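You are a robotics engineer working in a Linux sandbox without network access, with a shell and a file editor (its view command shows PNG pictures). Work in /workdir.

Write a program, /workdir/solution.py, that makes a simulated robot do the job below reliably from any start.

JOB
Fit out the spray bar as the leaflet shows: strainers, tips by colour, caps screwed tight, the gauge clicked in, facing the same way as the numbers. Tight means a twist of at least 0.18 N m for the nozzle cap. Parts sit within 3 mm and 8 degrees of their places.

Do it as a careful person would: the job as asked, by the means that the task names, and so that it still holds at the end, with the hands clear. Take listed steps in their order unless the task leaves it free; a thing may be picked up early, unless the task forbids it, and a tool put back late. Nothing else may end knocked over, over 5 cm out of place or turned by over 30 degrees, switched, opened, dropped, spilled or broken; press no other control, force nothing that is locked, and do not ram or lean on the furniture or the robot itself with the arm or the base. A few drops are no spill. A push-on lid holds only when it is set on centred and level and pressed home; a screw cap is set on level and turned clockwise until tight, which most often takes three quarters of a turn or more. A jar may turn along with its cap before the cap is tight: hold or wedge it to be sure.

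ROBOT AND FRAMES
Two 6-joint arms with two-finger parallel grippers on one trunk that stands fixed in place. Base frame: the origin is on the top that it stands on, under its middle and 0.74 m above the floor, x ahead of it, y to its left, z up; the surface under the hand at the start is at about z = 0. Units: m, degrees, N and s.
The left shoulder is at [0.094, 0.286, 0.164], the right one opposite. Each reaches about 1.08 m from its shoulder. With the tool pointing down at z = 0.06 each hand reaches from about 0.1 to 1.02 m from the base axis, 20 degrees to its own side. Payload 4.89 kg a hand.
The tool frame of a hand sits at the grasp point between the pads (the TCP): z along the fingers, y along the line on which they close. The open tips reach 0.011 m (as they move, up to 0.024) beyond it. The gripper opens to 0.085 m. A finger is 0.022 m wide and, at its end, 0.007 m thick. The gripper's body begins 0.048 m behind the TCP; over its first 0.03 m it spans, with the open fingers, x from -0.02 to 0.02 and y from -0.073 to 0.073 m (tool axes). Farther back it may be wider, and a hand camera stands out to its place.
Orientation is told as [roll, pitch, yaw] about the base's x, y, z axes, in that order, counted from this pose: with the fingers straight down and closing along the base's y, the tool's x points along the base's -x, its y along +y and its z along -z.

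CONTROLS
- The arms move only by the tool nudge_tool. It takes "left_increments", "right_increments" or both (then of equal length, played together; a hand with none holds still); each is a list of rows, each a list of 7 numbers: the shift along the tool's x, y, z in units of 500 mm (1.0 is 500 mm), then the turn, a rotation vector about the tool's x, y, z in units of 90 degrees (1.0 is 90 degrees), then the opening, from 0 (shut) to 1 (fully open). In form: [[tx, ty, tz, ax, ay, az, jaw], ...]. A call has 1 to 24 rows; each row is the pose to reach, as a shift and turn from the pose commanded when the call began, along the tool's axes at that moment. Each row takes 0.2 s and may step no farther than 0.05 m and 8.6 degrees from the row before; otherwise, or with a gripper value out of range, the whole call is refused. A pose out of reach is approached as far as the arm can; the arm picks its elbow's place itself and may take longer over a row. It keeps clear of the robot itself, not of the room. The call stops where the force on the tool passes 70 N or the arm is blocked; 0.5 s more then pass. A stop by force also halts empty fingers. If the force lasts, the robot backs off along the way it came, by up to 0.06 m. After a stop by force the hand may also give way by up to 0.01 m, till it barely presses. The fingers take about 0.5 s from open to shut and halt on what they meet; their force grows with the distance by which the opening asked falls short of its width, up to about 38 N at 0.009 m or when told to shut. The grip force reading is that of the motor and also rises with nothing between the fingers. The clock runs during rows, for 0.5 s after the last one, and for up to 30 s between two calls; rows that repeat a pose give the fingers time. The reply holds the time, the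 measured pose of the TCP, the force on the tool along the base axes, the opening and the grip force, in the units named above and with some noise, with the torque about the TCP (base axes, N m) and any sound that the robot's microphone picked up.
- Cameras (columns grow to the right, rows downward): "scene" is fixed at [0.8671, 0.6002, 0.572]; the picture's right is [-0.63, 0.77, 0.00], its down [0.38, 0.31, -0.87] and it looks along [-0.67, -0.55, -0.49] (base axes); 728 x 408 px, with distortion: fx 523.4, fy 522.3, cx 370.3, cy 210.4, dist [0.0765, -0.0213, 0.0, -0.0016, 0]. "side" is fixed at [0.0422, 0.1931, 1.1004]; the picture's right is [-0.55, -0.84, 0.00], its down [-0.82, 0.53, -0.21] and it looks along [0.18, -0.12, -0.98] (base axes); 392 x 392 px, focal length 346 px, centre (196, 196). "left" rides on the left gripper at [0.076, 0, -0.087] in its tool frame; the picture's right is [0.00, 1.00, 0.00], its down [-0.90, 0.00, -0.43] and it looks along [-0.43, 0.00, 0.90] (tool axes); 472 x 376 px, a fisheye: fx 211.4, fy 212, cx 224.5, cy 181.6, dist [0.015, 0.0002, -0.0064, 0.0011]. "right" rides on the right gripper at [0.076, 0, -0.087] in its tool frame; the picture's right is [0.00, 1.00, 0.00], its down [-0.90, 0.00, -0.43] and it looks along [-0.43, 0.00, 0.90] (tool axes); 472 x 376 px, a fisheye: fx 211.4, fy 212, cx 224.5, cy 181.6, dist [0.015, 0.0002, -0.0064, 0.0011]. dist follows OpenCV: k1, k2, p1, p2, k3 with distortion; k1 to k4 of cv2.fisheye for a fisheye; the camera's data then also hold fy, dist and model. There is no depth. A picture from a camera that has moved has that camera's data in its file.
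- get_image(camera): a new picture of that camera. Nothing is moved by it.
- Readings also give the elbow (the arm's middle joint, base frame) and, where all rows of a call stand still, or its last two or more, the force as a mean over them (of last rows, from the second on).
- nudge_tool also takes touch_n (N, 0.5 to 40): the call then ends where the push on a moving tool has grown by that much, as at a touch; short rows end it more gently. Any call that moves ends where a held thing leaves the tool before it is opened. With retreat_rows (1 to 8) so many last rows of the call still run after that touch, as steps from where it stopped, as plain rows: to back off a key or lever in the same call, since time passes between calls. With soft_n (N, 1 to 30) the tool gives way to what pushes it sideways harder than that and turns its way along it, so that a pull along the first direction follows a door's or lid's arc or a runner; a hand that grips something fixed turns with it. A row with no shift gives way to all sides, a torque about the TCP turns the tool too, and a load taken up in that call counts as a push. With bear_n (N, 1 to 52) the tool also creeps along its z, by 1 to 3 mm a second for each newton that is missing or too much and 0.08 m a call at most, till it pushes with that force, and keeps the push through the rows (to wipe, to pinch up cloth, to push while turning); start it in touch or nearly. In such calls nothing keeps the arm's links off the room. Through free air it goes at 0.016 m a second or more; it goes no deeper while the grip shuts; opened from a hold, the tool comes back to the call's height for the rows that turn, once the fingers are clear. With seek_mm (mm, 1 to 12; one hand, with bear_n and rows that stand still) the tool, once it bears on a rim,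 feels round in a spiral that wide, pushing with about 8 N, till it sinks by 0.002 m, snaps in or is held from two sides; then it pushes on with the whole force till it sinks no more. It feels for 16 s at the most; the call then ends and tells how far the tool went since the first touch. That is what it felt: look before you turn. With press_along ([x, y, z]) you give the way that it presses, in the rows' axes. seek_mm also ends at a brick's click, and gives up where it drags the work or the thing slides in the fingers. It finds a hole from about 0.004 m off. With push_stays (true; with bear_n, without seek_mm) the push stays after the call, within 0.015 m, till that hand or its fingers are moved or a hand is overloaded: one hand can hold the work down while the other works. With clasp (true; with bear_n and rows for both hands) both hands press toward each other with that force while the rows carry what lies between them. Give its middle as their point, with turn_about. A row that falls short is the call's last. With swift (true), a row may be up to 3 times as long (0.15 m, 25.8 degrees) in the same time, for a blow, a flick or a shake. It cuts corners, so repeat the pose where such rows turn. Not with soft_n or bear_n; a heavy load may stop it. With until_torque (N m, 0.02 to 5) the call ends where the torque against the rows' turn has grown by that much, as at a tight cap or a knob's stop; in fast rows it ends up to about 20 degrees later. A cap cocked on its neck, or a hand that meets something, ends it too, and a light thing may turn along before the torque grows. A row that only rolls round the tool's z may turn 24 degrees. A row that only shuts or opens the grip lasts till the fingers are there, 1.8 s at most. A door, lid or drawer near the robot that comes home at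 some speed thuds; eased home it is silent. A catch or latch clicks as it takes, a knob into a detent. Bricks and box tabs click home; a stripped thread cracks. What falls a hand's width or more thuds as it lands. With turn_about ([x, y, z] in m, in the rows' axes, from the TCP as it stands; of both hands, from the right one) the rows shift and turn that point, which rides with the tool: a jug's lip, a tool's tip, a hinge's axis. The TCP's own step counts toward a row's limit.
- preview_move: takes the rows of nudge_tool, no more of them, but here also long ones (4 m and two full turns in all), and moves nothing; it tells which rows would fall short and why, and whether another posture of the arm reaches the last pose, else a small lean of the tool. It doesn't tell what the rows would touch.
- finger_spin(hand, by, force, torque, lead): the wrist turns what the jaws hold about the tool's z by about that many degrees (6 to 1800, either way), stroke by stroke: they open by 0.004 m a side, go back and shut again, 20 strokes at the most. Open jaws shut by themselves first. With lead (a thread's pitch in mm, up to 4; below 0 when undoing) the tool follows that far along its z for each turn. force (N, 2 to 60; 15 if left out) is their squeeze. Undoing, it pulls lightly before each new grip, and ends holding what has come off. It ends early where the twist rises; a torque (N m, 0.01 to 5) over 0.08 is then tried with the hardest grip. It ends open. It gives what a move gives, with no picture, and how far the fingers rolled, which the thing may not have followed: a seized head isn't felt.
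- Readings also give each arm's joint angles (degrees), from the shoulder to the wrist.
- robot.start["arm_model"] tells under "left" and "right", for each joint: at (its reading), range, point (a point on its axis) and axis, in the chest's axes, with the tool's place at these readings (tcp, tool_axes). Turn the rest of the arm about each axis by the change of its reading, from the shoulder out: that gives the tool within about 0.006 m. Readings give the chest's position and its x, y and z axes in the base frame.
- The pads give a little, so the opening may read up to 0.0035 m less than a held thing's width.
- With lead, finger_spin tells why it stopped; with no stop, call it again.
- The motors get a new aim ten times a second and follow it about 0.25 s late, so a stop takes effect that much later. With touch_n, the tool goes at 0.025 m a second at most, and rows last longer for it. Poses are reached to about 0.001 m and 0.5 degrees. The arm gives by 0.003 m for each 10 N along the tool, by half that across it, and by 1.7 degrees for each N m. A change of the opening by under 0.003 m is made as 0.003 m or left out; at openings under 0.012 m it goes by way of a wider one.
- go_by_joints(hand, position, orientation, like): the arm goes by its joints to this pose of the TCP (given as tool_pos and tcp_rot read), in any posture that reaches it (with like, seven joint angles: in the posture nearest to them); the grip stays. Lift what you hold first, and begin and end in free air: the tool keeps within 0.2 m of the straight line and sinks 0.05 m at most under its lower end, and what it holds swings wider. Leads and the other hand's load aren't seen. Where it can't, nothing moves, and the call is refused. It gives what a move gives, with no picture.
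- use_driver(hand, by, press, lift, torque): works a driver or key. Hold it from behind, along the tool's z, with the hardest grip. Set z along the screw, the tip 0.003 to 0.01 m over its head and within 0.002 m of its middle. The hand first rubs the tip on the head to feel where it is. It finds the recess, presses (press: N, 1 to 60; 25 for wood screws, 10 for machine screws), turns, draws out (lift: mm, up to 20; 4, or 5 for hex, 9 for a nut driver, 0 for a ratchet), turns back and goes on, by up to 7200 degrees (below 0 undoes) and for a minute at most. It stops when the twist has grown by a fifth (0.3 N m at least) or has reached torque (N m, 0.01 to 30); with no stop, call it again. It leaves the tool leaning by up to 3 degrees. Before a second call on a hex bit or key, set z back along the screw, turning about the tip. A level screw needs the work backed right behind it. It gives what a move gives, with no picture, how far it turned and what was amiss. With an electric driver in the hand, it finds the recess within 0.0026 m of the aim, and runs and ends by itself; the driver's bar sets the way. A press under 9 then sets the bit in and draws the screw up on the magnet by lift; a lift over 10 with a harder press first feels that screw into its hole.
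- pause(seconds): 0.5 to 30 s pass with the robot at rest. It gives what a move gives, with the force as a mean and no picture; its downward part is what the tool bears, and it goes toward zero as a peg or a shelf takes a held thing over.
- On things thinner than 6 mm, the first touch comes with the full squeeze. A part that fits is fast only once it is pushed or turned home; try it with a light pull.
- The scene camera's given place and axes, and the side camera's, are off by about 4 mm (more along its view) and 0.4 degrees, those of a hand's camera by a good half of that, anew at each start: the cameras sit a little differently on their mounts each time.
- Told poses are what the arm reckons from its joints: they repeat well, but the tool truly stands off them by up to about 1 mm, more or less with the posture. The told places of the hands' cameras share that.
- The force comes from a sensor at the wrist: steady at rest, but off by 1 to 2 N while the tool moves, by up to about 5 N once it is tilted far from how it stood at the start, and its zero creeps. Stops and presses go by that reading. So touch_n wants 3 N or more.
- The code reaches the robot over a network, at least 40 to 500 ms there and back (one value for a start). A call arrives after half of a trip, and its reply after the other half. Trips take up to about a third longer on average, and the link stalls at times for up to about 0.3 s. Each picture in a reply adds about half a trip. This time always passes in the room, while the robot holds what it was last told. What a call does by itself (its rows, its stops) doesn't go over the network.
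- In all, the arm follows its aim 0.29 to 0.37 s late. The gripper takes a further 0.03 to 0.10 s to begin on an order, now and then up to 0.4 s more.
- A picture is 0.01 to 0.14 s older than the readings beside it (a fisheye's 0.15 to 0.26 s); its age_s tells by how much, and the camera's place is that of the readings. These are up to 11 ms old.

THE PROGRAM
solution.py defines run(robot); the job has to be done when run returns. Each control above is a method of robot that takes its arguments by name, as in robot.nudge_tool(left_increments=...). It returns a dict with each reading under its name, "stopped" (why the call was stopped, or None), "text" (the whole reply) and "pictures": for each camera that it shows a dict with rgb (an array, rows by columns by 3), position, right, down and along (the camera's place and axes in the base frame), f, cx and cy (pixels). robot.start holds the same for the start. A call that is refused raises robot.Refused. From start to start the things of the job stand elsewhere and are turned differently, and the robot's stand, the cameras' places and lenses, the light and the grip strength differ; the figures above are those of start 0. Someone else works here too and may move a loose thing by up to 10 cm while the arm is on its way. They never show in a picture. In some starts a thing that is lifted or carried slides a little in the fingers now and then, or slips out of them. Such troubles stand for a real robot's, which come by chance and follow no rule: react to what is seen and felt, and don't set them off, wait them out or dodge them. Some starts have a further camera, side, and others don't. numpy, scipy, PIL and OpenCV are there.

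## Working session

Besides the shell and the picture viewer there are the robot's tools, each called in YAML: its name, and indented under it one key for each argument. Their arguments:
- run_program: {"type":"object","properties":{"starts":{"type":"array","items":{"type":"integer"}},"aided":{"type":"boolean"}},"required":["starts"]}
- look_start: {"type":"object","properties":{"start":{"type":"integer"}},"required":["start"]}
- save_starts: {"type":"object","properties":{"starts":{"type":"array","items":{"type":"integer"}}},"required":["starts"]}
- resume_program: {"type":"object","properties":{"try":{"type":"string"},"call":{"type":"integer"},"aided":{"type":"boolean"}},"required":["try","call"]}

Start 0 reads:
clock: 0.0
left_tool_pos: [0.462, 0.3837, 0.3464]
left_tcp_rot: [0.0, 0.0, 0.0]
left_wrist_force: [0.0, 0.0, 0.0]
left_wrist_torque: [0.0, 0.0, 0.0]
left_opening: 0.0851
left_grasp_force: 0.2
left_joint angles: [-14.3, -15.1, 0.0, 103.0, 87.9, 90.0, -14.3]
left_elbow: [-0.0459, 0.3857, 0.574]
right_tool_pos: [0.4745, -0.0217, 0.2998]
right_tcp_rot: [0.0, 0.0, 0.0]
right_wrist_force: [0.0, 0.0, 0.0]
right_wrist_torque: [0.0, 0.0, 0.0]
right_opening: 0.0851
right_grasp_force: 0.1
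right_joint angles: [30.4, 9.4, 0.0, 86.7, 96.1, 90.0, 30.4]
right_elbow: [0.1159, -0.379, 0.5828]
chest position: [0.0, 0.0001, 0.1639]
chest axes: [[1.0, -0.0002, 0.0], [0.0002, 1.0, 0.0], [0.0, 0.0, 1.0]]
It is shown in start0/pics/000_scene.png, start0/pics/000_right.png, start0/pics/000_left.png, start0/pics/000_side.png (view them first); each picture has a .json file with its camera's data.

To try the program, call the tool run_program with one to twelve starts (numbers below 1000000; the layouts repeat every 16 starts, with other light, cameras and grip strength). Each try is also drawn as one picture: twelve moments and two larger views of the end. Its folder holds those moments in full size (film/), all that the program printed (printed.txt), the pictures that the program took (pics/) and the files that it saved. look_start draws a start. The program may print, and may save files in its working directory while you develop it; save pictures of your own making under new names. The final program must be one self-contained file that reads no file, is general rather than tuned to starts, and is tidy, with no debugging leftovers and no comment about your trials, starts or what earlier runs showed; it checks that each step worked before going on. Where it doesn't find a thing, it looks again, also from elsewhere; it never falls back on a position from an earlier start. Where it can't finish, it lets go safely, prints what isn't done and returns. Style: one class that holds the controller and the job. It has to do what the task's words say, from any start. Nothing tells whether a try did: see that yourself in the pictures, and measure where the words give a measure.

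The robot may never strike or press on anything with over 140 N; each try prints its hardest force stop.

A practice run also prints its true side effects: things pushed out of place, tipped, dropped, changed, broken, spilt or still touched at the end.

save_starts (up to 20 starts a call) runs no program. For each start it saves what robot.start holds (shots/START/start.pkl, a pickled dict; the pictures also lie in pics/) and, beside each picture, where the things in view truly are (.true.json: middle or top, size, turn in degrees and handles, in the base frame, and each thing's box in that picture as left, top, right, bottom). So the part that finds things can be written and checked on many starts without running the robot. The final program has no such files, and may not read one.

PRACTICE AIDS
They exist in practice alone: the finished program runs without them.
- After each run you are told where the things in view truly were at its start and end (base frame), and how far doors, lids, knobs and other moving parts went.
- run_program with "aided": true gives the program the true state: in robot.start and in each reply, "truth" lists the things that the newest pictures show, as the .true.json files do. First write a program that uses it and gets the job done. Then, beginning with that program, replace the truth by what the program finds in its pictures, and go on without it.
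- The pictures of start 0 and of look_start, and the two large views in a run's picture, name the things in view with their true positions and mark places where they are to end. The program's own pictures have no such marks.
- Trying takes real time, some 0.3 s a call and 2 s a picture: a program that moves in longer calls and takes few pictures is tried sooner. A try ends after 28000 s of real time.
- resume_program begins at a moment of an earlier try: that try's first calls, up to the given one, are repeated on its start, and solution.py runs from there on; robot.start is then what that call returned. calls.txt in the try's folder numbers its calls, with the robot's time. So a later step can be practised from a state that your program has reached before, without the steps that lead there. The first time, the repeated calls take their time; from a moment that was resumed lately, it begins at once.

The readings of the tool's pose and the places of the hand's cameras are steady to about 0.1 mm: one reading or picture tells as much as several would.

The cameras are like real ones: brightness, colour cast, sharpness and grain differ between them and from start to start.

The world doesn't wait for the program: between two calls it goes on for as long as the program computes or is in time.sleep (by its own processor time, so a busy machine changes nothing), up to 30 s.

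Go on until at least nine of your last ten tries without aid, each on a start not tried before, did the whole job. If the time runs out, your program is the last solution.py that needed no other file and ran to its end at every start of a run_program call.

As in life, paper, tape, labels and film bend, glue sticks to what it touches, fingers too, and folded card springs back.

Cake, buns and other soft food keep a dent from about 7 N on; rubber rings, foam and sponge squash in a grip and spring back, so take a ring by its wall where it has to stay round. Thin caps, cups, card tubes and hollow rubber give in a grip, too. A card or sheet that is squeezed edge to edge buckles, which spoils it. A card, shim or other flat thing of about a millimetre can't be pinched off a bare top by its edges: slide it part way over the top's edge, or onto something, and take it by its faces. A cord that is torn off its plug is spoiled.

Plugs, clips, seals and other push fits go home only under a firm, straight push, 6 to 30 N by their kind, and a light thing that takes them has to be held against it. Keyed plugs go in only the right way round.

```bash
cd /workdir; ls -laR . | head -60; cat start0/pics/*.json; nproc; free -g; python3 -V
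```

```text
.:
total 16
drwxr-xr-x  4 agent agent 4096 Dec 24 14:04 .
drwxr-xr-x 22 root  root  4096 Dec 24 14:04 ..
drwxr-xr-x  2 agent agent 4096 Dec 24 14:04 pics
drwxr-xr-x  3 agent agent 4096 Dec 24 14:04 start0

./pics:
total 8
drwxr-xr-x 2 agent agent 4096 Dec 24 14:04 .
drwxr-xr-x 4 agent agent 4096 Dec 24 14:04 ..

./start0:
total 12
drwxr-xr-x 3 agent agent 4096 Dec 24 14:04 .
drwxr-xr-x 4 agent agent 4096 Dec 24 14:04 ..
drwxr-xr-x 2 agent agent 4096 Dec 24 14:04 pics

./start0/pics:
total 1252
drwxr-xr-x 2 agent agent   4096 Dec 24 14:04 .
drwxr-xr-x 3 agent agent   4096 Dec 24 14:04 ..
-rw-r--r-- 1 agent agent    270 Jan  1  1970 000_left.json
-rw-r--r-- 1 agent agent 254975 Jan  1  1970 000_left.png
-rw-r--r-- 1 agent agent    268 Jan  1  1970 000_right.json
-rw-r--r-- 1 agent agent 299193 Jan  1  1970 000_right.png
-rw-r--r-- 1 agent agent    272 Jan  1  1970 000_scene.json
-rw-r--r-- 1 agent agent 440079 Jan  1  1970 000_scene.png
-rw-r--r-- 1 agent agent    198 Jan  1  1970 000_side.json
-rw-r--r-- 1 agent agent 251521 Jan  1  1970 000_side.png
{"position": [0.3862, 0.3847, 0.4343], "right": [0.001, 1.0, 0.0003], "down": [0.9022, -0.0011, 0.4313], "along": [0.4313, -0.0002, -0.9022], "f": 211.4, "cx": 224.5, "cy": 181.6, "fy": 212.0, "dist": [0.015, 0.0002, -0.0064, 0.0011], "model": "fisheye", "age_s": 0.257}{"position": [0.3984, -0.0217, 0.3878], "right": [0.0008, 1.0, 0.0004], "down": [0.9021, -0.001, 0.4314], "along": [0.4314, -0.0, -0.9021], "f": 211.4, "cx": 224.5, "cy": 181.6, "fy": 212.0, "dist": [0.015, 0.0002, -0.0064, 0.0011], "model": "fisheye", "age_s": 0.224}{"position": [0.8671, 0.6002, 0.572], "right": [-0.6342, 0.7732, 0.0], "down": [0.382, 0.3133, -0.8694], "along": [-0.6722, -0.5513, -0.4941], "f": 523.4, "cx": 370.3, "cy": 210.4, "fy":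 522.3, "dist": [0.0765, -0.0213, 0.0, -0.0016, 0], "model": "radial", "age_s": 0.018}{"position": [0.0422, 0.1931, 1.1004], "right": [-0.5466, -0.8374, 0.0], "down": [-0.8181, 0.5341, -0.2132], "along": [0.1786, -0.1166, -0.977], "f": 346.3, "cx": 196.0, "cy": 196.0, "age_s": 0.044}2
               total        used        free      shared  buff/cache   available
Mem:               3           0           3           0           0           3
Swap:              0           0           0
Python 3.13.15
```

View /workdir/start0/pics/000_scene.png

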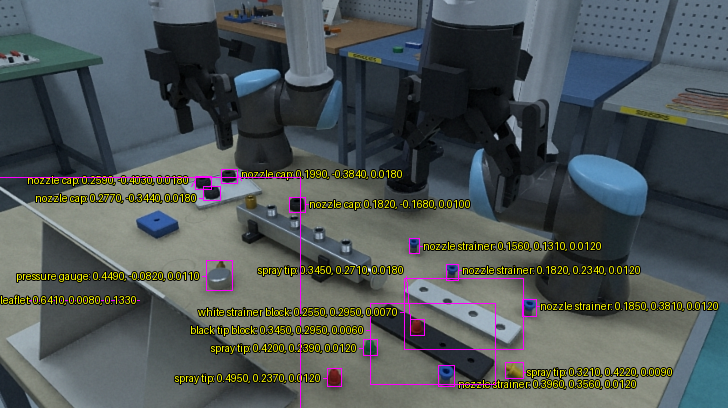

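View /workdir/start0/pics/000_right.png

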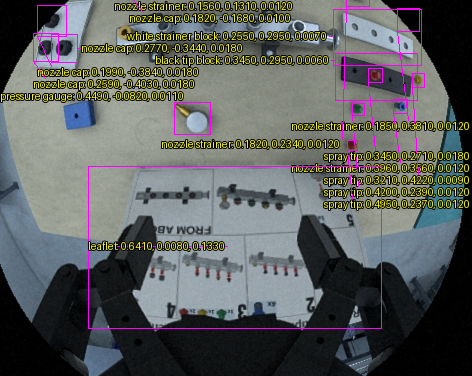

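View /workdir/start0/pics/000_left.png

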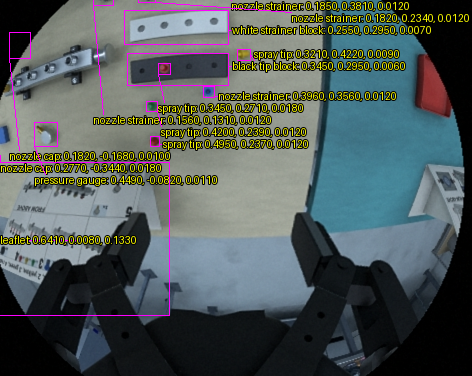

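View /workdir/start0/pics/000_side.png

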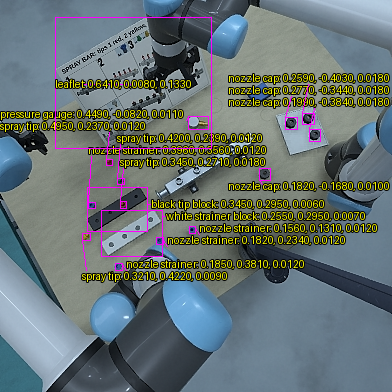

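save_starts:
  starts: [0,1,2,3,4,5,6,7,8,9,10,11,12,13,14,15]

```text
shots/0: start.pkl, pics/000_scene.true.json, pics/000_right.true.json, pics/000_left.true.json, pics/000_side.true.json
shots/1: start.pkl, pics/000_scene.true.json, pics/000_right.true.json, pics/000_left.true.json, pics/000_side.true.json
shots/2: start.pkl, pics/000_scene.true.json, pics/000_right.true.json, pics/000_left.true.json, pics/000_side.true.json
shots/3: start.pkl, pics/000_scene.true.json, pics/000_right.true.json, pics/000_left.true.json, pics/000_side.true.json
shots/4: start.pkl, pics/000_scene.true.json, pics/000_right.true.json, pics/000_left.true.json, pics/000_side.true.json
shots/5: start.pkl, pics/000_scene.true.json, pics/000_right.true.json, pics/000_left.true.json, pics/000_side.true.json
shots/6: start.pkl, pics/000_scene.true.json, pics/000_right.true.json, pics/000_left.true.json, pics/000_side.true.json
shots/7: start.pkl, pics/000_scene.true.json, pics/000_right.true.json, pics/000_left.true.json, pics/000_side.true.json
shots/8: start.pkl, pics/000_scene.true.json, pics/000_right.true.json, pics/000_left.true.json, pics/000_side.true.json
shots/9: start.pkl, pics/000_scene.true.json, pics/000_right.true.json, pics/000_left.true.json, pics/000_side.true.json
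shots/10: start.pkl, pics/000_scene.true.json, pics/000_right.true.json, pics/000_left.true.json, pics/000_side.true.json
shots/11: start.pkl, pics/000_scene.true.json, pics/000_right.true.json, pics/000_left.true.json, pics/000_side.true.json
shots/12: start.pkl, pics/000_scene.true.json, pics/000_right.true.json, pics/000_left.true.json, pics/000_side.true.json
shots/13: start.pkl, pics/000_scene.true.json, pics/000_right.true.json, pics/000_left.true.json, pics/000_side.true.json
shots/14: start.pkl, pics/000_scene.true.json, pics/000_right.true.json, pics/000_left.true.json, pics/000_side.true.json
shots/15: start.pkl, pics/000_scene.true.json, pics/000_right.true.json, pics/000_left.true.json, pics/000_side.true.json
```

```bash
cd /workdir; ls shots/0 shots/0/pics; cat shots/0/pics/000_scene.true.json; echo; python3 -c "
import pickle
d=pickle.load(open('shots/0/start.pkl','rb'))
for k,v in d.items():
    if k=='pictures':
        for c,p in v.items(): print(c,{a:(b.shape if hasattr(b,'shape') else b) for a,b in p.items()})
    else: print(k,':',v)
"; pip list 2>/dev/null
```

```text
shots/0:
pics
start.pkl

shots/0/pics:
000_left.json
000_left.png
000_left.true.json
000_right.json
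000_right.png
000_right.true.json
000_scene.json
000_scene.png
000_scene.true.json
000_side.json
000_side.png
000_side.true.json
{"time_s": 0.0, "things": [{"name": "nozzle strainer", "centre": [0.185, 0.381, 0.012], "size": [0.021, 0.021, 0.024], "yaw": -31.0, "tilt": 0, "foot_top_z": [0.0, 0.024], "box": [522, 299, 536, 316]}, {"name": "spray tip", "centre": [0.345, 0.271, 0.018], "size": [0.021, 0.021, 0.024], "yaw": -90.0, "tilt": 0, "foot_top_z": [0.006, 0.03], "box": [410, 319, 424, 335]}, {"name": "nozzle strainer", "centre": [0.396, 0.356, 0.012], "size": [0.021, 0.021, 0.024], "yaw": 11.0, "tilt": 0, "foot_top_z": [0.0, 0.024], "box": [438, 365, 454, 386]}, {"name": "spray tip", "centre": [0.321, 0.422, 0.009], "size": [0.021, 0.021, 0.024], "yaw": 70.0, "tilt": 108, "foot_top_z": [-0.007, 0.024], "box": [505, 362, 523, 378]}, {"name": "nozzle strainer", "centre": [0.156, 0.131, 0.012], "size": [0.021, 0.021, 0.024], "yaw": 176.0, "tilt": 0, "foot_top_z": [0.0, 0.024], "box": [409, 238, 419, 253]}, {"name": "spray tip", "centre": [0.42, 0.239, 0.012], "size": [0.021, 0.021, 0.024], "yaw": 71.0, "tilt": 0, "foot_top_z": [0.0, 0.024], "box": [363, 339, 377, 355]}, {"name": "nozzle strainer", "centre": [0.182, 0.234, 0.012], "size": [0.021, 0.021, 0.024], "yaw": 30.0, "tilt": 0, "foot_top_z": [0.0, 0.024], "box": [446, 264, 458, 280]}, {"name": "spray tip", "centre": [0.495, 0.237, 0.012], "size": [0.021, 0.021, 0.024], "yaw": 176.0, "tilt": 0, "foot_top_z": [0.0, 0.024], "box": [327, 368, 341, 386]}, {"name": "nozzle cap", "centre": [0.182, -0.168, 0.01], "size": [0.034, 0.034, 0.019], "yaw": 21.0, "tilt": 0, "foot_top_z": [0.0, 0.019], "box": [289, 197, 305, 212]}, {"name": "nozzle cap", "centre": [0.199, -0.384, 0.018], "size": [0.034, 0.034, 0.019], "yaw": -96.0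, "tilt": 0, "foot_top_z": [0.008, 0.027], "box": [221, 169, 237, 183]}, {"name": "nozzle cap", "centre": [0.277, -0.344, 0.018], "size": [0.034, 0.034, 0.019], "yaw": -85.0, "tilt": 0, "foot_top_z": [0.008, 0.027], "box": [203, 186, 220, 200]}, {"name": "nozzle cap", "centre": [0.259, -0.403, 0.018], "size": [0.034, 0.034, 0.019], "yaw": -74.0, "tilt": 0, "foot_top_z": [0.008, 0.027], "box": [195, 176, 211, 189]}, {"name": "pressure gauge", "centre": [0.449, -0.082, 0.011], "size": [0.04, 0.022, 0.07], "yaw": 140.0, "tilt": 90, "foot_top_z": [0.0, 0.022], "box": [206, 260, 232, 290]}, {"name": "leaflet", "centre": [0.641, 0.008, 0.133], "size": [0.42, 0.193, 0.265], "yaw": -89.0, "tilt": 0, "foot_top_z": [0.0, 0.265], "box": [-18, 177, 300, 428]}, {"name": "black tip block", "centre": [0.345, 0.295, 0.006], "size": [0.196, 0.048, 0.012], "yaw": -90.0, "tilt": 0, "foot_top_z": [0.0, 0.012], "box": [370, 303, 495, 384]}, {"name": "white strainer block", "centre": [0.255, 0.295, 0.007], "size": [0.196, 0.048, 0.013], "yaw": -90.0, "tilt": 0, "foot_top_z": [0.0, 0.013], "box": [404, 278, 523, 349]}]}
stopped : None
text : clock: 0.0
left_tool_pos: [0.462, 0.3837, 0.3464]
left_tcp_rot: [0.0, 0.0, 0.0]
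left_wrist_force: [0.0, 0.0, 0.0]
left_wrist_torque: [0.0, 0.0, 0.0]
left_opening: 0.0851
left_grasp_force: 0.2
left_joint angles: [-14.3, -15.1, 0.0, 103.0, 87.9, 90.0, -14.3]
left_elbow: [-0.0459, 0.3857, 0.574]
right_tool_pos: [0.4745, -0.0217, 0.2998]
right_tcp_rot: [0.0, 0.0, 0.0]
right_wrist_force: [0.0, 0.0, 0.0]
right_wrist_torque: [0.0, 0.0, 0.0]
right_opening: 0.0851
right_grasp_force: 0.1
right_joint angles: [30.4, 9.4, 0.0, 86.7, 96.1, 90.0, 30.4]
right_elbow: [0.1159, -0.379, 0.5828]
chest position: [0.0, 0.0001, 0.1639]
chest axes: [[1.0, -0.0002, 0.0], [0.0002, 1.0, 0.0], [0.0, 0.0, 1.0]]
clock : 0.0
left_tool_pos : [0.462, 0.3837, 0.3464]
left_tcp_rot : [0.0, 0.0, 0.0]
left_wrist_force : [0.0, 0.0, 0.0]
left_wrist_torque : [0.0, 0.0, 0.0]
left_opening : 0.0851
left_grasp_force : 0.2
left_joint angles : [-14.3, -15.1, 0.0, 103.0, 87.9, 90.0, -14.3]
left_elbow : [-0.0459, 0.3857, 0.574]
right_tool_pos : [0.4745, -0.0217, 0.2998]
right_tcp_rot : [0.0, 0.0, 0.0]
right_wrist_force : [0.0, 0.0, 0.0]
right_wrist_torque : [0.0, 0.0, 0.0]
right_opening : 0.0851
right_grasp_force : 0.1
right_joint angles : [30.4, 9.4, 0.0, 86.7, 96.1, 90.0, 30.4]
right_elbow : [0.1159, -0.379, 0.5828]
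chest position : [0.0, 0.0001, 0.1639]
chest axes : [[1.0, -0.0002, 0.0], [0.0002, 1.0, 0.0], [0.0, 0.0, 1.0]]
scene {'position': (3,), 'right': (3,), 'down': (3,), 'along': (3,), 'f': 523.4, 'cx': 370.3, 'cy': 210.4, 'fy': 522.3, 'dist': (5,), 'model': 'radial', 'age_s': 0.018, 'rgb': (408, 728, 3)}
right {'position': (3,), 'right': (3,), 'down': (3,), 'along': (3,), 'f': 211.4, 'cx': 224.5, 'cy': 181.6, 'fy': 212.0, 'dist': (4,), 'model': 'fisheye', 'age_s': 0.224, 'rgb': (376, 472, 3)}
left {'position': (3,), 'right': (3,), 'down': (3,), 'along': (3,), 'f': 211.4, 'cx': 224.5, 'cy': 181.6, 'fy': 212.0, 'dist': (4,), 'model': 'fisheye', 'age_s': 0.257, 'rgb': (376, 472, 3)}
side {'position': (3,), 'right': (3,), 'down': (3,), 'along': (3,), 'f': 346.3, 'cx': 196.0, 'cy': 196.0, 'age_s': 0.044, 'rgb': (392, 392, 3)}
arm_model : {'left': {'at': [-14.26, -15.14, 0.0, 103.04, 87.91, 90.0, -14.27], 'range': [[-170.0, 170.0], [-95.0, 112.0], [0.0, 0.0], [2.0, 164.0], [-66.0, 273.0], [-170.0, 170.0], [-175.0, 175.0]], 'point': [[0.06, 0.42, 0.0], [0.094, 0.2863, 0.0], [0.094, 0.2863, 0.0], [-0.0459, 0.3859, 0.4103], [0.3338, 0.4824, 0.4247], [0.3651, 0.3593, 0.4247], [0.462, 0.3839, 0.3247]], 'axis': [[0.0, 0.0, -1.0], [-0.2463, 0.9692, 0.0], [0.0, 0.0, 0.0], [-0.2463, 0.9692, 0.0], [0.2463, -0.9692, 0.0], [0.9692, 0.2463, 0.0003], [-0.0003, -0.0002, 1.0]], 'slides': [False, False, False, False, False, False, False], 'tcp': [0.4621, 0.3839, 0.1827], 'tool_axes': [[-1.0, 0.0002, -0.0003], [0.0002, 1.0, 0.0002], [0.0003, 0.0002, -1.0]]}, 'right': {'at': [30.38, 9.37, 0.0, 86.71, 96.11, 89.99, 30.39], 'range': [[-170.0, 170.0], [-95.0, 112.0], [0.0, 0.0], [2.0, 164.0], [-66.0, 273.0], [-170.0, 170.0], [-175.0, 175.0]], 'point': [[0.06, -0.42, 0.0], [-0.0098, -0.301, 0.0], [-0.0098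, -0.301, 0.0], [0.1161, -0.379, 0.4194], [0.4524, -0.1818, 0.3779], [0.3882, -0.0723, 0.3779], [0.4745, -0.0216, 0.2779]], 'axis': [[0.0, 0.0, 1.0], [-0.5058, 0.8627, 0.0], [0.0, 0.0, 0.0], [-0.5058, 0.8627, 0.0], [0.5058, -0.8627, 0.0], [-0.8627, -0.5058, -0.0005], [0.0004, 0.0003, -1.0]], 'slides': [False, False, False, False, False, False, False], 'tcp': [0.4745, -0.0216, 0.1359], 'tool_axes': [[-1.0, 0.0, -0.0004], [0.0, 1.0, 0.0003], [0.0004, 0.0003, -1.0]]}}
```

```bash
cd /workdir; mkdir -p dev v; cat > dev/truth.py <<'E'
import json,glob,sys,pickle
def things(s):
    out={}
    for f in glob.glob(f'/workdir/shots/{s}/pics/*.true.json'):
        for t in json.load(open(f))['things']:
            out[(t['name'],tuple(t['centre']))]=t
    return [out[k] for k in sorted(out)]
if __name__=='__main__':
  for s in sys.argv[1:]:
    d=pickle.load(open(f'/workdir/shots/{s}/start.pkl','rb'))
    print('==',s,list(d['pictures']),d['left_tool_pos'],d['right_tool_pos'],d['pictures']['scene']['position'], d['arm_model']['left']['point'][0],d['chest position'])
    for t in things(s): print('  ',t['name'],t['centre'],t['size'],t['yaw'],t['tilt'],{k:v for k,v in t.items() if k not in('name','centre','size','yaw','tilt','box','foot_top_z')} or '')
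E
python3 dev/truth.py 0 1 2 3 4 5 6 7 8 9 10 11 12 13 14 15
```

```text
== 0 ['scene', 'right', 'left', 'side'] [0.462, 0.3837, 0.3464] [0.4745, -0.0217, 0.2998] [0.8671 0.6002 0.572 ] [0.06, 0.42, 0.0] [0.0, 0.0001, 0.1639]
   black tip block [0.345, 0.295, 0.006] [0.196, 0.048, 0.012] -90.0 0 
   leaflet [0.641, 0.008, 0.133] [0.42, 0.193, 0.265] -89.0 0 
   nozzle cap [0.182, -0.168, 0.01] [0.034, 0.034, 0.019] 21.0 0 
   nozzle cap [0.199, -0.384, 0.018] [0.034, 0.034, 0.019] -96.0 0 
   nozzle cap [0.259, -0.403, 0.018] [0.034, 0.034, 0.019] -74.0 0 
   nozzle cap [0.277, -0.344, 0.018] [0.034, 0.034, 0.019] -85.0 0 
   nozzle strainer [0.156, 0.131, 0.012] [0.021, 0.021, 0.024] 176.0 0 
   nozzle strainer [0.182, 0.234, 0.012] [0.021, 0.021, 0.024] 30.0 0 
   nozzle strainer [0.185, 0.381, 0.012] [0.021, 0.021, 0.024] -31.0 0 
   nozzle strainer [0.396, 0.356, 0.012] [0.021, 0.021, 0.024] 11.0 0 
   pressure gauge [0.449, -0.082, 0.011] [0.04, 0.022, 0.07] 140.0 90 
   spray tip [0.321, 0.422, 0.009] [0.021, 0.021, 0.024] 70.0 108 
   spray tip [0.345, 0.271, 0.018] [0.021, 0.021, 0.024] -90.0 0 
   spray tip [0.42, 0.239, 0.012] [0.021, 0.021, 0.024] 71.0 0 
   spray tip [0.495, 0.237, 0.012] [0.021, 0.021, 0.024] 176.0 0 
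   white strainer block [0.255, 0.295, 0.007] [0.196, 0.048, 0.013] -90.0 0 
== 1 ['scene', 'right', 'left', 'side'] [0.5881, 0.4895, 0.2908] [0.5594, -0.0478, 0.326] [-0.0124 -0.809   0.5804] [0.06, 0.42, 0.0] [-0.0001, 0.0001, 0.1639]
   black tip block [0.345, 0.345, 0.006] [0.196, 0.048, 0.012] -90.0 0 
   blue gauge block [0.425, -0.27, 0.011] [0.07, 0.052, 0.021] -90.0 0 
   leaflet [0.539, 0.056, 0.133] [0.42, 0.193, 0.265] -89.0 0 
   nozzle cap [0.191, -0.369, 0.01] [0.034, 0.034, 0.019] -118.0 0 
   nozzle cap [0.216, -0.163, 0.018] [0.034, 0.034, 0.019] 6.0 0 
   nozzle cap [0.259, -0.372, 0.01] [0.034, 0.034, 0.019] 94.0 0 
   nozzle cap [0.282, -0.177, 0.018] [0.034, 0.034, 0.019] -95.0 0 
   nozzle strainer [0.106, 0.229, 0.012] [0.021, 0.021, 0.024] -84.0 0 
   nozzle strainer [0.191, 0.201, 0.012] [0.021, 0.021, 0.024] -171.0 0 
   nozzle strainer [0.255, 0.321, 0.017] [0.021, 0.021, 0.024] -90.0 0 
   nozzle strainer [0.27, 0.512, 0.012] [0.021, 0.021, 0.024] 139.0 0 
   pressure gauge [0.488, -0.341, 0.011] [0.04, 0.022, 0.07] 169.0 90 
   spray tip [0.345, 0.273, 0.018] [0.021, 0.021, 0.024] -90.0 0 
   spray tip [0.349, 0.537, 0.012] [0.021, 0.021, 0.024] 14.0 0 
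   spray tip [0.398, 0.276, 0.012] [0.021, 0.021, 0.024] 114.0 0 
   spray tip [0.422, 0.351, 0.012] [0.021, 0.021, 0.024] -45.0 0 
== 2 ['scene', 'right', 'left', 'side'] [0.5358, 0.1666, 0.3722] [0.6699, -0.2488, 0.2745] [ 0.2982 -0.9807  0.404 ] [0.06, 0.42, 0.0] [0.0001, -0.0001, 0.164]
   black tip block [0.295, 0.245, 0.006] [0.196, 0.048, 0.012] -90.0 0 
   blue gauge block [0.375, -0.37, 0.011] [0.07, 0.052, 0.021] -90.0 0 
   leaflet [0.596, -0.154, 0.133] [0.42, 0.193, 0.265] -91.0 0 
   nozzle cap [0.171, -0.37, 0.018] [0.034, 0.034, 0.019] 167.0 0 
   nozzle cap [0.239, -0.348, 0.018] [0.034, 0.034, 0.019] -72.0 0 
   nozzle cap [0.363, -0.261, 0.01] [0.034, 0.034, 0.019] -19.0 0 
   nozzle cap [0.478, -0.417, 0.01] [0.034, 0.034, 0.019] 72.0 0 
   nozzle strainer [0.097, 0.239, 0.017] [0.021, 0.021, 0.024] -56.0 0 
   nozzle strainer [0.123, 0.199, 0.017] [0.021, 0.021, 0.024] -56.0 0 
   nozzle strainer [0.15, 0.159, 0.017] [0.021, 0.021, 0.024] -56.0 0 
   nozzle strainer [0.2, 0.066, 0.008] [0.021, 0.021, 0.024] -168.0 80 
   pressure gauge [0.434, -0.273, 0.011] [0.04, 0.022, 0.07] 16.0 90 
   spray tip [0.227, 0.328, 0.012] [0.021, 0.021, 0.024] -75.0 0 
   spray tip [0.275, 0.095, 0.012] [0.021, 0.021, 0.024] -76.0 0 
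   spray tip [0.356, 0.266, 0.012] [0.021, 0.021, 0.024] 128.0 0 
   spray tip [0.381, 0.15, 0.012] [0.021, 0.021, 0.024] -75.0 0 
== 3 ['scene', 'right', 'left', 'side'] [0.576, 0.4089, 0.3173] [0.6291, -0.2466, 0.2796] [-0.0954  0.0019  0.8439] [0.06, 0.42, 0.0] [-0.0001, -0.0001, 0.164]
   black tip block [0.439, 0.26, 0.006] [0.196, 0.048, 0.012] -91.0 0 
   blue gauge block [0.425, -0.32, 0.011] [0.07, 0.052, 0.021] -90.0 0 
   leaflet [0.596, -0.027, 0.133] [0.42, 0.193, 0.265] -86.0 0 
   nozzle cap [0.05, -0.26, 0.01] [0.034, 0.034, 0.019] 106.0 0 
   nozzle cap [0.189, -0.461, 0.01] [0.034, 0.034, 0.019] 129.0 0 
   nozzle cap [0.262, -0.199, 0.01] [0.034, 0.034, 0.019] 21.0 0 
   nozzle cap [0.326, -0.345, 0.018] [0.034, 0.034, 0.019] 85.0 0 
   nozzle strainer [0.113, 0.147, 0.012] [0.021, 0.021, 0.024] 3.0 0 
   nozzle strainer [0.181, 0.359, 0.012] [0.021, 0.021, 0.024] -4.0 0 
   nozzle strainer [0.272, 0.248, 0.017] [0.021, 0.021, 0.024] -94.0 0 
   nozzle strainer [0.276, 0.296, 0.017] [0.021, 0.021, 0.024] -94.0 0 
   pressure gauge [0.433, -0.374, 0.035] [0.04, 0.022, 0.07] 92.0 0 
   spray tip [0.356, 0.247, 0.012] [0.021, 0.021, 0.024] 23.0 0 
   spray tip [0.357, 0.178, 0.012] [0.021, 0.021, 0.024] 11.0 0 
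   spray tip [0.439, 0.236, 0.018] [0.021, 0.021, 0.024] -91.0 0 
   spray tip [0.475, 0.333, 0.011] [0.021, 0.021, 0.024] 67.0 41 
== 4 ['scene', 'right', 'left', 'side'] [0.5495, 0.2924, 0.366] [0.553, -0.0917, 0.3317] [0.5775 0.8968 0.4904] [0.06, 0.42, 0.0] [0.0, 0.0001, 0.1639]
   black tip block [0.339, 0.27, 0.006] [0.196, 0.048, 0.012] -87.0 0 
   blue gauge block [0.425, -0.32, 0.011] [0.07, 0.052, 0.021] -90.0 0 
   leaflet [0.593, -0.108, 0.133] [0.42, 0.193, 0.265] -89.0 0 
   nozzle cap [0.233, -0.094, 0.01] [0.034, 0.034, 0.019] 150.0 0 
   nozzle cap [0.247, -0.206, 0.01] [0.034, 0.034, 0.019] -91.0 0 
   nozzle cap [0.283, -0.345, 0.018] [0.034, 0.034, 0.019] 16.0 0 
   nozzle cap [0.344, -0.368, 0.018] [0.034, 0.034, 0.019] 26.0 0 
   nozzle strainer [0.175, 0.293, 0.008] [0.021, 0.021, 0.024] 143.0 80 
   nozzle strainer [0.18, 0.187, 0.012] [0.021, 0.021, 0.024] -159.0 0 
   nozzle strainer [0.189, 0.394, 0.017] [0.021, 0.021, 0.024] -68.0 0 
   nozzle strainer [0.207, 0.349, 0.017] [0.021, 0.021, 0.024] -68.0 0 
   pressure gauge [0.474, -0.406, 0.011] [0.04, 0.022, 0.07] 117.0 90 
   spray tip [0.324, 0.436, 0.012] [0.021, 0.021, 0.024] 93.0 0 
   spray tip [0.343, 0.198, 0.018] [0.021, 0.021, 0.024] -51.0 0 
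   spray tip [0.386, 0.076, 0.012] [0.021, 0.021, 0.024] 179.0 0 
   spray tip [0.508, 0.259, 0.012] [0.021, 0.021, 0.024] 99.0 0 
== 5 ['scene', 'right', 'left', 'side'] [0.4989, 0.2565, 0.3162] [0.5272, -0.1931, 0.3655] [0.9197 0.6011 0.5925] [0.06, 0.42, 0.0] [0.0001, -0.0001, 0.164]
   black tip block [0.345, 0.295, 0.006] [0.196, 0.048, 0.012] -90.0 0 
   blue gauge block [0.425, -0.32, 0.011] [0.07, 0.052, 0.021] -90.0 0 
   leaflet [0.583, 0.014, 0.133] [0.42, 0.193, 0.265] -83.0 0 
   nozzle cap [0.181, -0.364, 0.018] [0.034, 0.034, 0.019] 69.0 0 
   nozzle cap [0.201, -0.289, 0.018] [0.034, 0.034, 0.019] -117.0 0 
   nozzle cap [0.288, -0.265, 0.01] [0.034, 0.034, 0.019] 21.0 0 
   nozzle cap [0.414, -0.431, 0.01] [0.034, 0.034, 0.019] -103.0 0 
   nozzle strainer [0.16, 0.247, 0.017] [0.021, 0.021, 0.024] -68.0 0 
   nozzle strainer [0.178, 0.202, 0.017] [0.021, 0.021, 0.024] -68.0 0 
   nozzle strainer [0.277, 0.225, 0.012] [0.021, 0.021, 0.024] 97.0 0 
   nozzle strainer [0.301, 0.429, 0.012] [0.021, 0.021, 0.024] -154.0 0 
   pressure gauge [0.557, -0.336, 0.011] [0.04, 0.022, 0.07] 125.0 90 
   spray tip [0.278, 0.175, 0.012] [0.021, 0.021, 0.024] -33.0 0 
   spray tip [0.424, 0.225, 0.012] [0.021, 0.021, 0.024] 74.0 0 
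   spray tip [0.532, 0.358, 0.012] [0.021, 0.021, 0.024] -78.0 0 
   spray tip [0.542, 0.271, 0.012] [0.021, 0.021, 0.024] -39.0 0 
== 6 ['scene', 'right', 'left', 'side'] [0.5054, 0.2433, 0.3116] [0.4598, -0.1191, 0.3732] [0.5913 0.8074 0.5181] [0.06, 0.42, 0.0] [0.0, 0.0, 0.1639]
   black tip block [0.345, 0.295, 0.006] [0.196, 0.048, 0.012] -90.0 0 
   blue gauge block [0.395, -0.252, 0.011] [0.07, 0.052, 0.021] -70.0 0 
   leaflet [0.569, -0.082, 0.133] [0.42, 0.193, 0.265] -90.0 0 
   nozzle cap [0.129, -0.23, 0.018] [0.034, 0.034, 0.019] -27.0 0 
   nozzle cap [0.183, -0.382, 0.01] [0.034, 0.034, 0.019] -63.0 0 
   nozzle cap [0.242, -0.217, 0.018] [0.034, 0.034, 0.019] 121.0 0 
   nozzle cap [0.362, -0.407, 0.01] [0.034, 0.034, 0.019] 86.0 0 
   nozzle strainer [0.032, 0.135, 0.012] [0.021, 0.021, 0.024] -19.0 0 
   nozzle strainer [0.154, 0.332, 0.012] [0.021, 0.021, 0.024] -170.0 0 
   nozzle strainer [0.211, 0.419, 0.012] [0.021, 0.021, 0.024] -94.0 0 
   nozzle strainer [0.255, 0.271, 0.017] [0.021, 0.021, 0.024] -90.0 0 
   pressure gauge [0.335, -0.318, 0.011] [0.04, 0.022, 0.07] 144.0 90 
   spray tip [0.345, 0.223, 0.018] [0.021, 0.021, 0.024] -90.0 0 
   spray tip [0.345, 0.271, 0.018] [0.021, 0.021, 0.024] -90.0 0 
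   spray tip [0.399, 0.296, 0.012] [0.021, 0.021, 0.024] -25.0 0 
   spray tip [0.497, 0.351, 0.012] [0.021, 0.021, 0.024] -175.0 0 
== 7 ['scene', 'right', 'left', 'side'] [0.5263, 0.1955, 0.3009] [0.6404, -0.4325, 0.3116] [0.1516 0.8177 0.4458] [0.06, 0.42, 0.0] [-0.0001, -0.0002, 0.164]
   black tip block [0.359, 0.201, 0.006] [0.196, 0.048, 0.012] -84.0 0 
   blue gauge block [0.425, -0.42, 0.011] [0.07, 0.052, 0.021] -90.0 0 
   leaflet [0.582, -0.063, 0.133] [0.42, 0.193, 0.265] -83.0 0 
   nozzle cap [0.075, -0.263, 0.01] [0.034, 0.034, 0.019] -57.0 0 
   nozzle cap [0.273, -0.439, 0.018] [0.034, 0.034, 0.019] -75.0 0 
   nozzle cap [0.336, -0.413, 0.018] [0.034, 0.034, 0.019] -65.0 0 
   nozzle cap [0.362, -0.548, 0.01] [0.034, 0.034, 0.019] 155.0 0 
   nozzle strainer [0.129, 0.021, 0.012] [0.021, 0.021, 0.024] -5.0 0 
   nozzle strainer [0.14, 0.109, 0.012] [0.021, 0.021, 0.024] 156.0 0 
   nozzle strainer [0.154, 0.198, 0.012] [0.021, 0.021, 0.024] -85.0 0 
   nozzle strainer [0.182, 0.319, 0.012] [0.021, 0.021, 0.024] -113.0 0 
   pressure gauge [0.539, -0.324, 0.011] [0.04, 0.022, 0.07] -90.0 90 
   spray tip [0.168, 0.044, 0.012] [0.021, 0.021, 0.024] 176.0 0 
   spray tip [0.243, 0.331, 0.012] [0.021, 0.021, 0.024] 119.0 0 
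   spray tip [0.32, 0.106, 0.009] [0.021, 0.021, 0.024] -91.0 108 
   spray tip [0.417, 0.207, 0.009] [0.021, 0.021, 0.024] 88.0 108 
== 8 ['scene', 'right', 'left', 'side'] [0.5035, 0.2478, 0.3524] [0.5459, -0.1299, 0.3366] [0.6566 1.152  0.597 ] [0.06, 0.42, 0.0] [0.0, 0.0, 0.164]
   black tip block [0.345, 0.295, 0.006] [0.196, 0.048, 0.012] -90.0 0 
   blue gauge block [0.425, -0.32, 0.011] [0.07, 0.052, 0.021] -90.0 0 
   leaflet [0.578, 0.011, 0.133] [0.42, 0.193, 0.265] -87.0 0 
   nozzle cap [0.098, -0.229, 0.01] [0.034, 0.034, 0.019] -54.0 0 
   nozzle cap [0.305, -0.274, 0.018] [0.034, 0.034, 0.019] -41.0 0 
   nozzle cap [0.317, -0.46, 0.01] [0.034, 0.034, 0.019] -135.0 0 
   nozzle cap [0.326, -0.351, 0.018] [0.034, 0.034, 0.019] -57.0 0 
   nozzle strainer [0.118, 0.073, 0.012] [0.021, 0.021, 0.024] 54.0 0 
   nozzle strainer [0.195, 0.229, 0.012] [0.021, 0.021, 0.024] -72.0 0 
   nozzle strainer [0.23, 0.435, 0.012] [0.021, 0.021, 0.024] 106.0 0 
   nozzle strainer [0.255, 0.271, 0.017] [0.021, 0.021, 0.024] -90.0 0 
   pressure gauge [0.409, -0.181, 0.011] [0.04, 0.022, 0.07] 99.0 90 
   spray tip [0.409, 0.084, 0.012] [0.021, 0.021, 0.024] -44.0 0 
   spray tip [0.414, 0.332, 0.012] [0.021, 0.021, 0.024] -66.0 0 
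   spray tip [0.424, 0.256, 0.012] [0.021, 0.021, 0.024] 7.0 0 
   spray tip [0.521, 0.311, 0.012] [0.021, 0.021, 0.024] -25.0 0 
== 9 ['scene', 'right', 'left', 'side'] [0.5277, 0.3756, 0.371] [0.4685, -0.0791, 0.3517] [ 0.7772 -0.77    0.5919] [0.06, 0.42, 0.0] [0.0001, 0.0, 0.1641]
   blue gauge block [0.375, -0.32, 0.011] [0.07, 0.052, 0.021] -90.0 0 
   leaflet [0.522, 0.065, 0.133] [0.42, 0.193, 0.265] -79.0 0 
   nozzle cap [0.01, -0.224, 0.01] [0.034, 0.034, 0.019] 122.0 0 
   nozzle cap [0.276, -0.289, 0.018] [0.034, 0.034, 0.019] -68.0 0 
   nozzle cap [0.301, -0.482, 0.01] [0.034, 0.034, 0.019] 26.0 0 
   nozzle cap [0.367, -0.398, 0.01] [0.034, 0.034, 0.019] -115.0 0 
   nozzle strainer [0.054, 0.295, 0.012] [0.021, 0.021, 0.024] 42.0 0 
   nozzle strainer [0.064, 0.227, 0.012] [0.021, 0.021, 0.024] 104.0 0 
   nozzle strainer [0.223, 0.176, 0.012] [0.021, 0.021, 0.024] -21.0 0 
   nozzle strainer [0.35, 0.4, 0.012] [0.021, 0.021, 0.024] -155.0 0 
   pressure gauge [0.327, -0.211, 0.011] [0.04, 0.022, 0.07] 29.0 90 
   spray tip [0.288, 0.45, 0.012] [0.021, 0.021, 0.024] 163.0 0 
   spray tip [0.303, 0.154, 0.018] [0.021, 0.021, 0.024] -96.0 0 
   spray tip [0.308, 0.202, 0.018] [0.021, 0.021, 0.024] -96.0 0 
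   spray tip [0.349, 0.47, 0.012] [0.021, 0.021, 0.024] -100.0 0 
== 10 ['scene', 'right', 'left', 'side'] [0.629, 0.383, 0.3069] [0.5587, -0.0518, 0.346] [0.7123 0.8336 0.4788] [0.06, 0.42, 0.0] [0.0, 0.0001, 0.1641]
   black tip block [0.345, 0.295, 0.006] [0.196, 0.048, 0.012] -90.0 0 
   leaflet [0.612, 0.04, 0.133] [0.42, 0.193, 0.265] -92.0 0 
   nozzle cap [0.102, -0.195, 0.01] [0.034, 0.034, 0.019] -18.0 0 
   nozzle cap [0.167, -0.344, 0.01] [0.034, 0.034, 0.019] -54.0 0 
   nozzle cap [0.328, -0.262, 0.01] [0.034, 0.034, 0.019] 85.0 0 
   nozzle cap [0.334, -0.381, 0.018] [0.034, 0.034, 0.019] -58.0 0 
   nozzle strainer [0.144, 0.204, 0.017] [0.021, 0.021, 0.024] -83.0 0 
   nozzle strainer [0.237, 0.4, 0.012] [0.021, 0.021, 0.024] 81.0 0 
   nozzle strainer [0.239, 0.164, 0.012] [0.021, 0.021, 0.024] -84.0 0 
   nozzle strainer [0.259, 0.306, 0.012] [0.021, 0.021, 0.024] -111.0 0 
   pressure gauge [0.406, -0.193, 0.011] [0.04, 0.022, 0.07] 42.0 90 
   spray tip [0.294, 0.397, 0.012] [0.021, 0.021, 0.024] 79.0 0 
   spray tip [0.392, 0.134, 0.012] [0.021, 0.021, 0.024] 82.0 0 
   spray tip [0.41, 0.315, 0.012] [0.021, 0.021, 0.024] -130.0 0 
   spray tip [0.44, 0.253, 0.012] [0.021, 0.021, 0.024] -30.0 0 
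== 11 ['scene', 'right', 'left', 'side'] [0.5089, 0.2368, 0.3678] [0.519, -0.2124, 0.3142] [ 0.0379 -0.9626  0.3707] [0.06, 0.42, 0.0] [-0.0, -0.0, 0.164]
   black tip block [0.36, 0.267, 0.006] [0.196, 0.048, 0.012] -93.0 0 
   blue gauge block [0.425, -0.37, 0.011] [0.07, 0.052, 0.021] -90.0 0 
   leaflet [0.532, -0.006, 0.133] [0.42, 0.193, 0.265] -88.0 0 
   nozzle cap [0.22, -0.332, 0.018] [0.034, 0.034, 0.019] 8.0 0 
   nozzle cap [0.269, -0.384, 0.018] [0.034, 0.034, 0.019] -71.0 0 
   nozzle cap [0.332, -0.501, 0.01] [0.034, 0.034, 0.019] -129.0 0 
   nozzle cap [0.403, -0.268, 0.01] [0.034, 0.034, 0.019] 50.0 0 
   nozzle strainer [0.167, 0.153, 0.017] [0.021, 0.021, 0.024] -97.0 0 
   nozzle strainer [0.215, 0.111, 0.008] [0.021, 0.021, 0.024] 100.0 80 
   nozzle strainer [0.252, 0.17, 0.012] [0.021, 0.021, 0.024] -61.0 0 
   nozzle strainer [0.405, 0.411, 0.012] [0.021, 0.021, 0.024] -143.0 0 
   pressure gauge [0.548, -0.31, 0.011] [0.04, 0.022, 0.07] -39.0 90 
   spray tip [0.371, 0.111, 0.012] [0.021, 0.021, 0.024] 136.0 0 
   spray tip [0.41, 0.232, 0.009] [0.021, 0.021, 0.024] 91.0 108 
   spray tip [0.442, 0.333, 0.012] [0.021, 0.021, 0.024] 145.0 0 
   spray tip [0.492, 0.267, 0.012] [0.021, 0.021, 0.024] -34.0 0 
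== 12 ['scene', 'right', 'left', 'side'] [0.5259, 0.3759, 0.3298] [0.5477, -0.1221, 0.3318] [0.3537 0.96   0.382 ] [0.06, 0.42, 0.0] [0.0001, -0.0001, 0.1638]
   black tip block [0.456, 0.183, 0.006] [0.196, 0.048, 0.012] -98.0 0 
   blue gauge block [0.425, -0.32, 0.011] [0.07, 0.052, 0.021] -90.0 0 
   leaflet [0.625, -0.057, 0.133] [0.42, 0.193, 0.265] -93.0 0 
   nozzle cap [0.148, -0.305, 0.018] [0.034, 0.034, 0.019] -93.0 0 
   nozzle cap [0.207, -0.24, 0.018] [0.034, 0.034, 0.019] -39.0 0 
   nozzle cap [0.208, -0.32, 0.018] [0.034, 0.034, 0.019] -71.0 0 
   nozzle cap [0.407, -0.165, 0.01] [0.034, 0.034, 0.019] -108.0 0 
   nozzle strainer [0.199, 0.272, 0.012] [0.021, 0.021, 0.024] 17.0 0 
   nozzle strainer [0.209, 0.33, 0.012] [0.021, 0.021, 0.024] -91.0 0 
   nozzle strainer [0.255, 0.223, 0.017] [0.021, 0.021, 0.024] -90.0 0 
   nozzle strainer [0.357, 0.436, 0.012] [0.021, 0.021, 0.024] 116.0 0 
   pressure gauge [0.434, -0.459, 0.011] [0.04, 0.022, 0.07] -15.0 90 
   spray tip [0.333, 0.21, 0.012] [0.021, 0.021, 0.024] -76.0 0 
   spray tip [0.358, 0.326, 0.012] [0.021, 0.021, 0.024] 158.0 0 
   spray tip [0.383, 0.388, 0.012] [0.021, 0.021, 0.024] 83.0 0 
   spray tip [0.453, 0.16, 0.018] [0.021, 0.021, 0.024] -98.0 0 
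== 13 ['scene', 'right', 'left', 'side'] [0.5759, 0.3132, 0.3165] [0.5419, -0.1462, 0.3729] [ 0.3292 -0.9417  0.4605] [0.06, 0.42, 0.0] [0.0001, -0.0001, 0.164]
   black tip block [0.345, 0.295, 0.006] [0.196, 0.048, 0.012] -90.0 0 
   blue gauge block [0.425, -0.32, 0.011] [0.07, 0.052, 0.021] -90.0 0 
   leaflet [0.537, 0.07, 0.133] [0.42, 0.193, 0.265] -82.0 0 
   nozzle cap [0.146, -0.156, 0.01] [0.034, 0.034, 0.019] -86.0 0 
   nozzle cap [0.215, -0.386, 0.018] [0.034, 0.034, 0.019] -78.0 0 
   nozzle cap [0.277, -0.384, 0.018] [0.034, 0.034, 0.019] -56.0 0 
   nozzle cap [0.413, -0.229, 0.01] [0.034, 0.034, 0.019] 109.0 0 
   nozzle strainer [0.074, 0.115, 0.012] [0.021, 0.021, 0.024] -156.0 0 
   nozzle strainer [0.195, 0.328, 0.012] [0.021, 0.021, 0.024] 172.0 0 
   nozzle strainer [0.288, 0.328, 0.012] [0.021, 0.021, 0.024] 111.0 0 
   nozzle strainer [0.381, 0.118, 0.012] [0.021, 0.021, 0.024] -20.0 0 
   pressure gauge [0.576, -0.239, 0.011] [0.04, 0.022, 0.07] -23.0 90 
   spray tip [0.306, 0.276, 0.012] [0.021, 0.021, 0.024] -79.0 0 
   spray tip [0.338, 0.161, 0.012] [0.021, 0.021, 0.024] 15.0 0 
   spray tip [0.382, 0.054, 0.012] [0.021, 0.021, 0.024] -75.0 0 
   spray tip [0.425, 0.361, 0.012] [0.021, 0.021, 0.024] 31.0 0 
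== 14 ['scene', 'right', 'left', 'side'] [0.6374, 0.3897, 0.3019] [0.5585, -0.051, 0.3507] [0.3053 0.9404 0.5092] [0.06, 0.42, 0.0] [-0.0, 0.0001, 0.164]
   black tip block [0.383, 0.259, 0.006] [0.196, 0.048, 0.012] -84.0 0 
   leaflet [0.589, 0.055, 0.133] [0.42, 0.193, 0.265] -105.0 0 
   nozzle cap [0.156, -0.276, 0.018] [0.034, 0.034, 0.019] -90.0 0 
   nozzle cap [0.159, -0.207, 0.018] [0.034, 0.034, 0.019] 31.0 0 
   nozzle cap [0.229, -0.227, 0.018] [0.034, 0.034, 0.019] -79.0 0 
   nozzle cap [0.31, -0.44, 0.01] [0.034, 0.034, 0.019] 40.0 0 
   nozzle strainer [0.067, 0.168, 0.012] [0.021, 0.021, 0.024] -44.0 0 
   nozzle strainer [0.194, 0.349, 0.012] [0.021, 0.021, 0.024] -114.0 0 
   nozzle strainer [0.196, 0.221, 0.012] [0.021, 0.021, 0.024] -71.0 0 
   nozzle strainer [0.332, 0.404, 0.012] [0.021, 0.021, 0.024] 102.0 0 
   pressure gauge [0.526, -0.264, 0.011] [0.04, 0.022, 0.07] -36.0 90 
   spray tip [0.219, 0.067, 0.012] [0.021, 0.021, 0.024] -40.0 0 
   spray tip [0.305, 0.288, 0.012] [0.021, 0.021, 0.024] -80.0 0 
   spray tip [0.338, 0.348, 0.011] [0.021, 0.021, 0.024] 87.0 41 
   spray tip [0.38, 0.282, 0.018] [0.021, 0.021, 0.024] -84.0 0 
== 15 ['scene', 'right', 'left', 'side'] [0.5919, 0.4103, 0.2991] [0.5582, -0.06, 0.3377] [ 0.5156 -0.8508  0.4699] [0.06, 0.42, 0.0] [-0.0001, 0.0001, 0.1639]
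   black tip block [0.345, 0.295, 0.006] [0.196, 0.048, 0.012] -90.0 0 
   leaflet [0.569, 0.044, 0.133] [0.42, 0.193, 0.265] -106.0 0 
   nozzle cap [0.049, -0.189, 0.01] [0.034, 0.034, 0.019] -11.0 0 
   nozzle cap [0.14, -0.199, 0.01] [0.034, 0.034, 0.019] -153.0 0 
   nozzle cap [0.326, -0.351, 0.018] [0.034, 0.034, 0.019] -57.0 0 
   nozzle cap [0.374, -0.093, 0.01] [0.034, 0.034, 0.019] 50.0 0 
   nozzle strainer [0.167, 0.308, 0.012] [0.021, 0.021, 0.024] -73.0 0 
   nozzle strainer [0.184, 0.259, 0.012] [0.021, 0.021, 0.024] 64.0 0 
   nozzle strainer [0.195, 0.079, 0.012] [0.021, 0.021, 0.024] 39.0 0 
   nozzle strainer [0.201, 0.405, 0.012] [0.021, 0.021, 0.024] 150.0 0 
   pressure gauge [0.438, -0.276, 0.011] [0.04, 0.022, 0.07] 32.0 90 
   spray tip [0.333, 0.121, 0.012] [0.021, 0.021, 0.024] -28.0 0 
   spray tip [0.394, 0.265, 0.012] [0.021, 0.021, 0.024] 176.0 0 
   spray tip [0.403, 0.335, 0.012] [0.021, 0.021, 0.024] -110.0 0 
   spray tip [0.421, 0.386, 0.012] [0.021, 0.021, 0.024] -103.0 0 
```

```bash
cd /workdir; python3 -c "
import pickle,cv2,numpy as np
for g in range(4):
    ims=[]
    for s in range(4*g,4*g+4):
        d=pickle.load(open(f'shots/{s}/start.pkl','rb'))
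        im=d['pictures']['scene']['rgb'][:,:,::-1].copy()
        im=cv2.resize(im,(910,510),interpolation=cv2.INTER_CUBIC)
        cv2.putText(im,str(s),(10,30),0,1,(0,255,255),2)
        ims.append(im)
    cv2.imwrite(f'v/sc{g}.png',np.vstack([np.hstack(ims[:2]),np.hstack(ims[2:])]))
"
```

```text
(no output)
```

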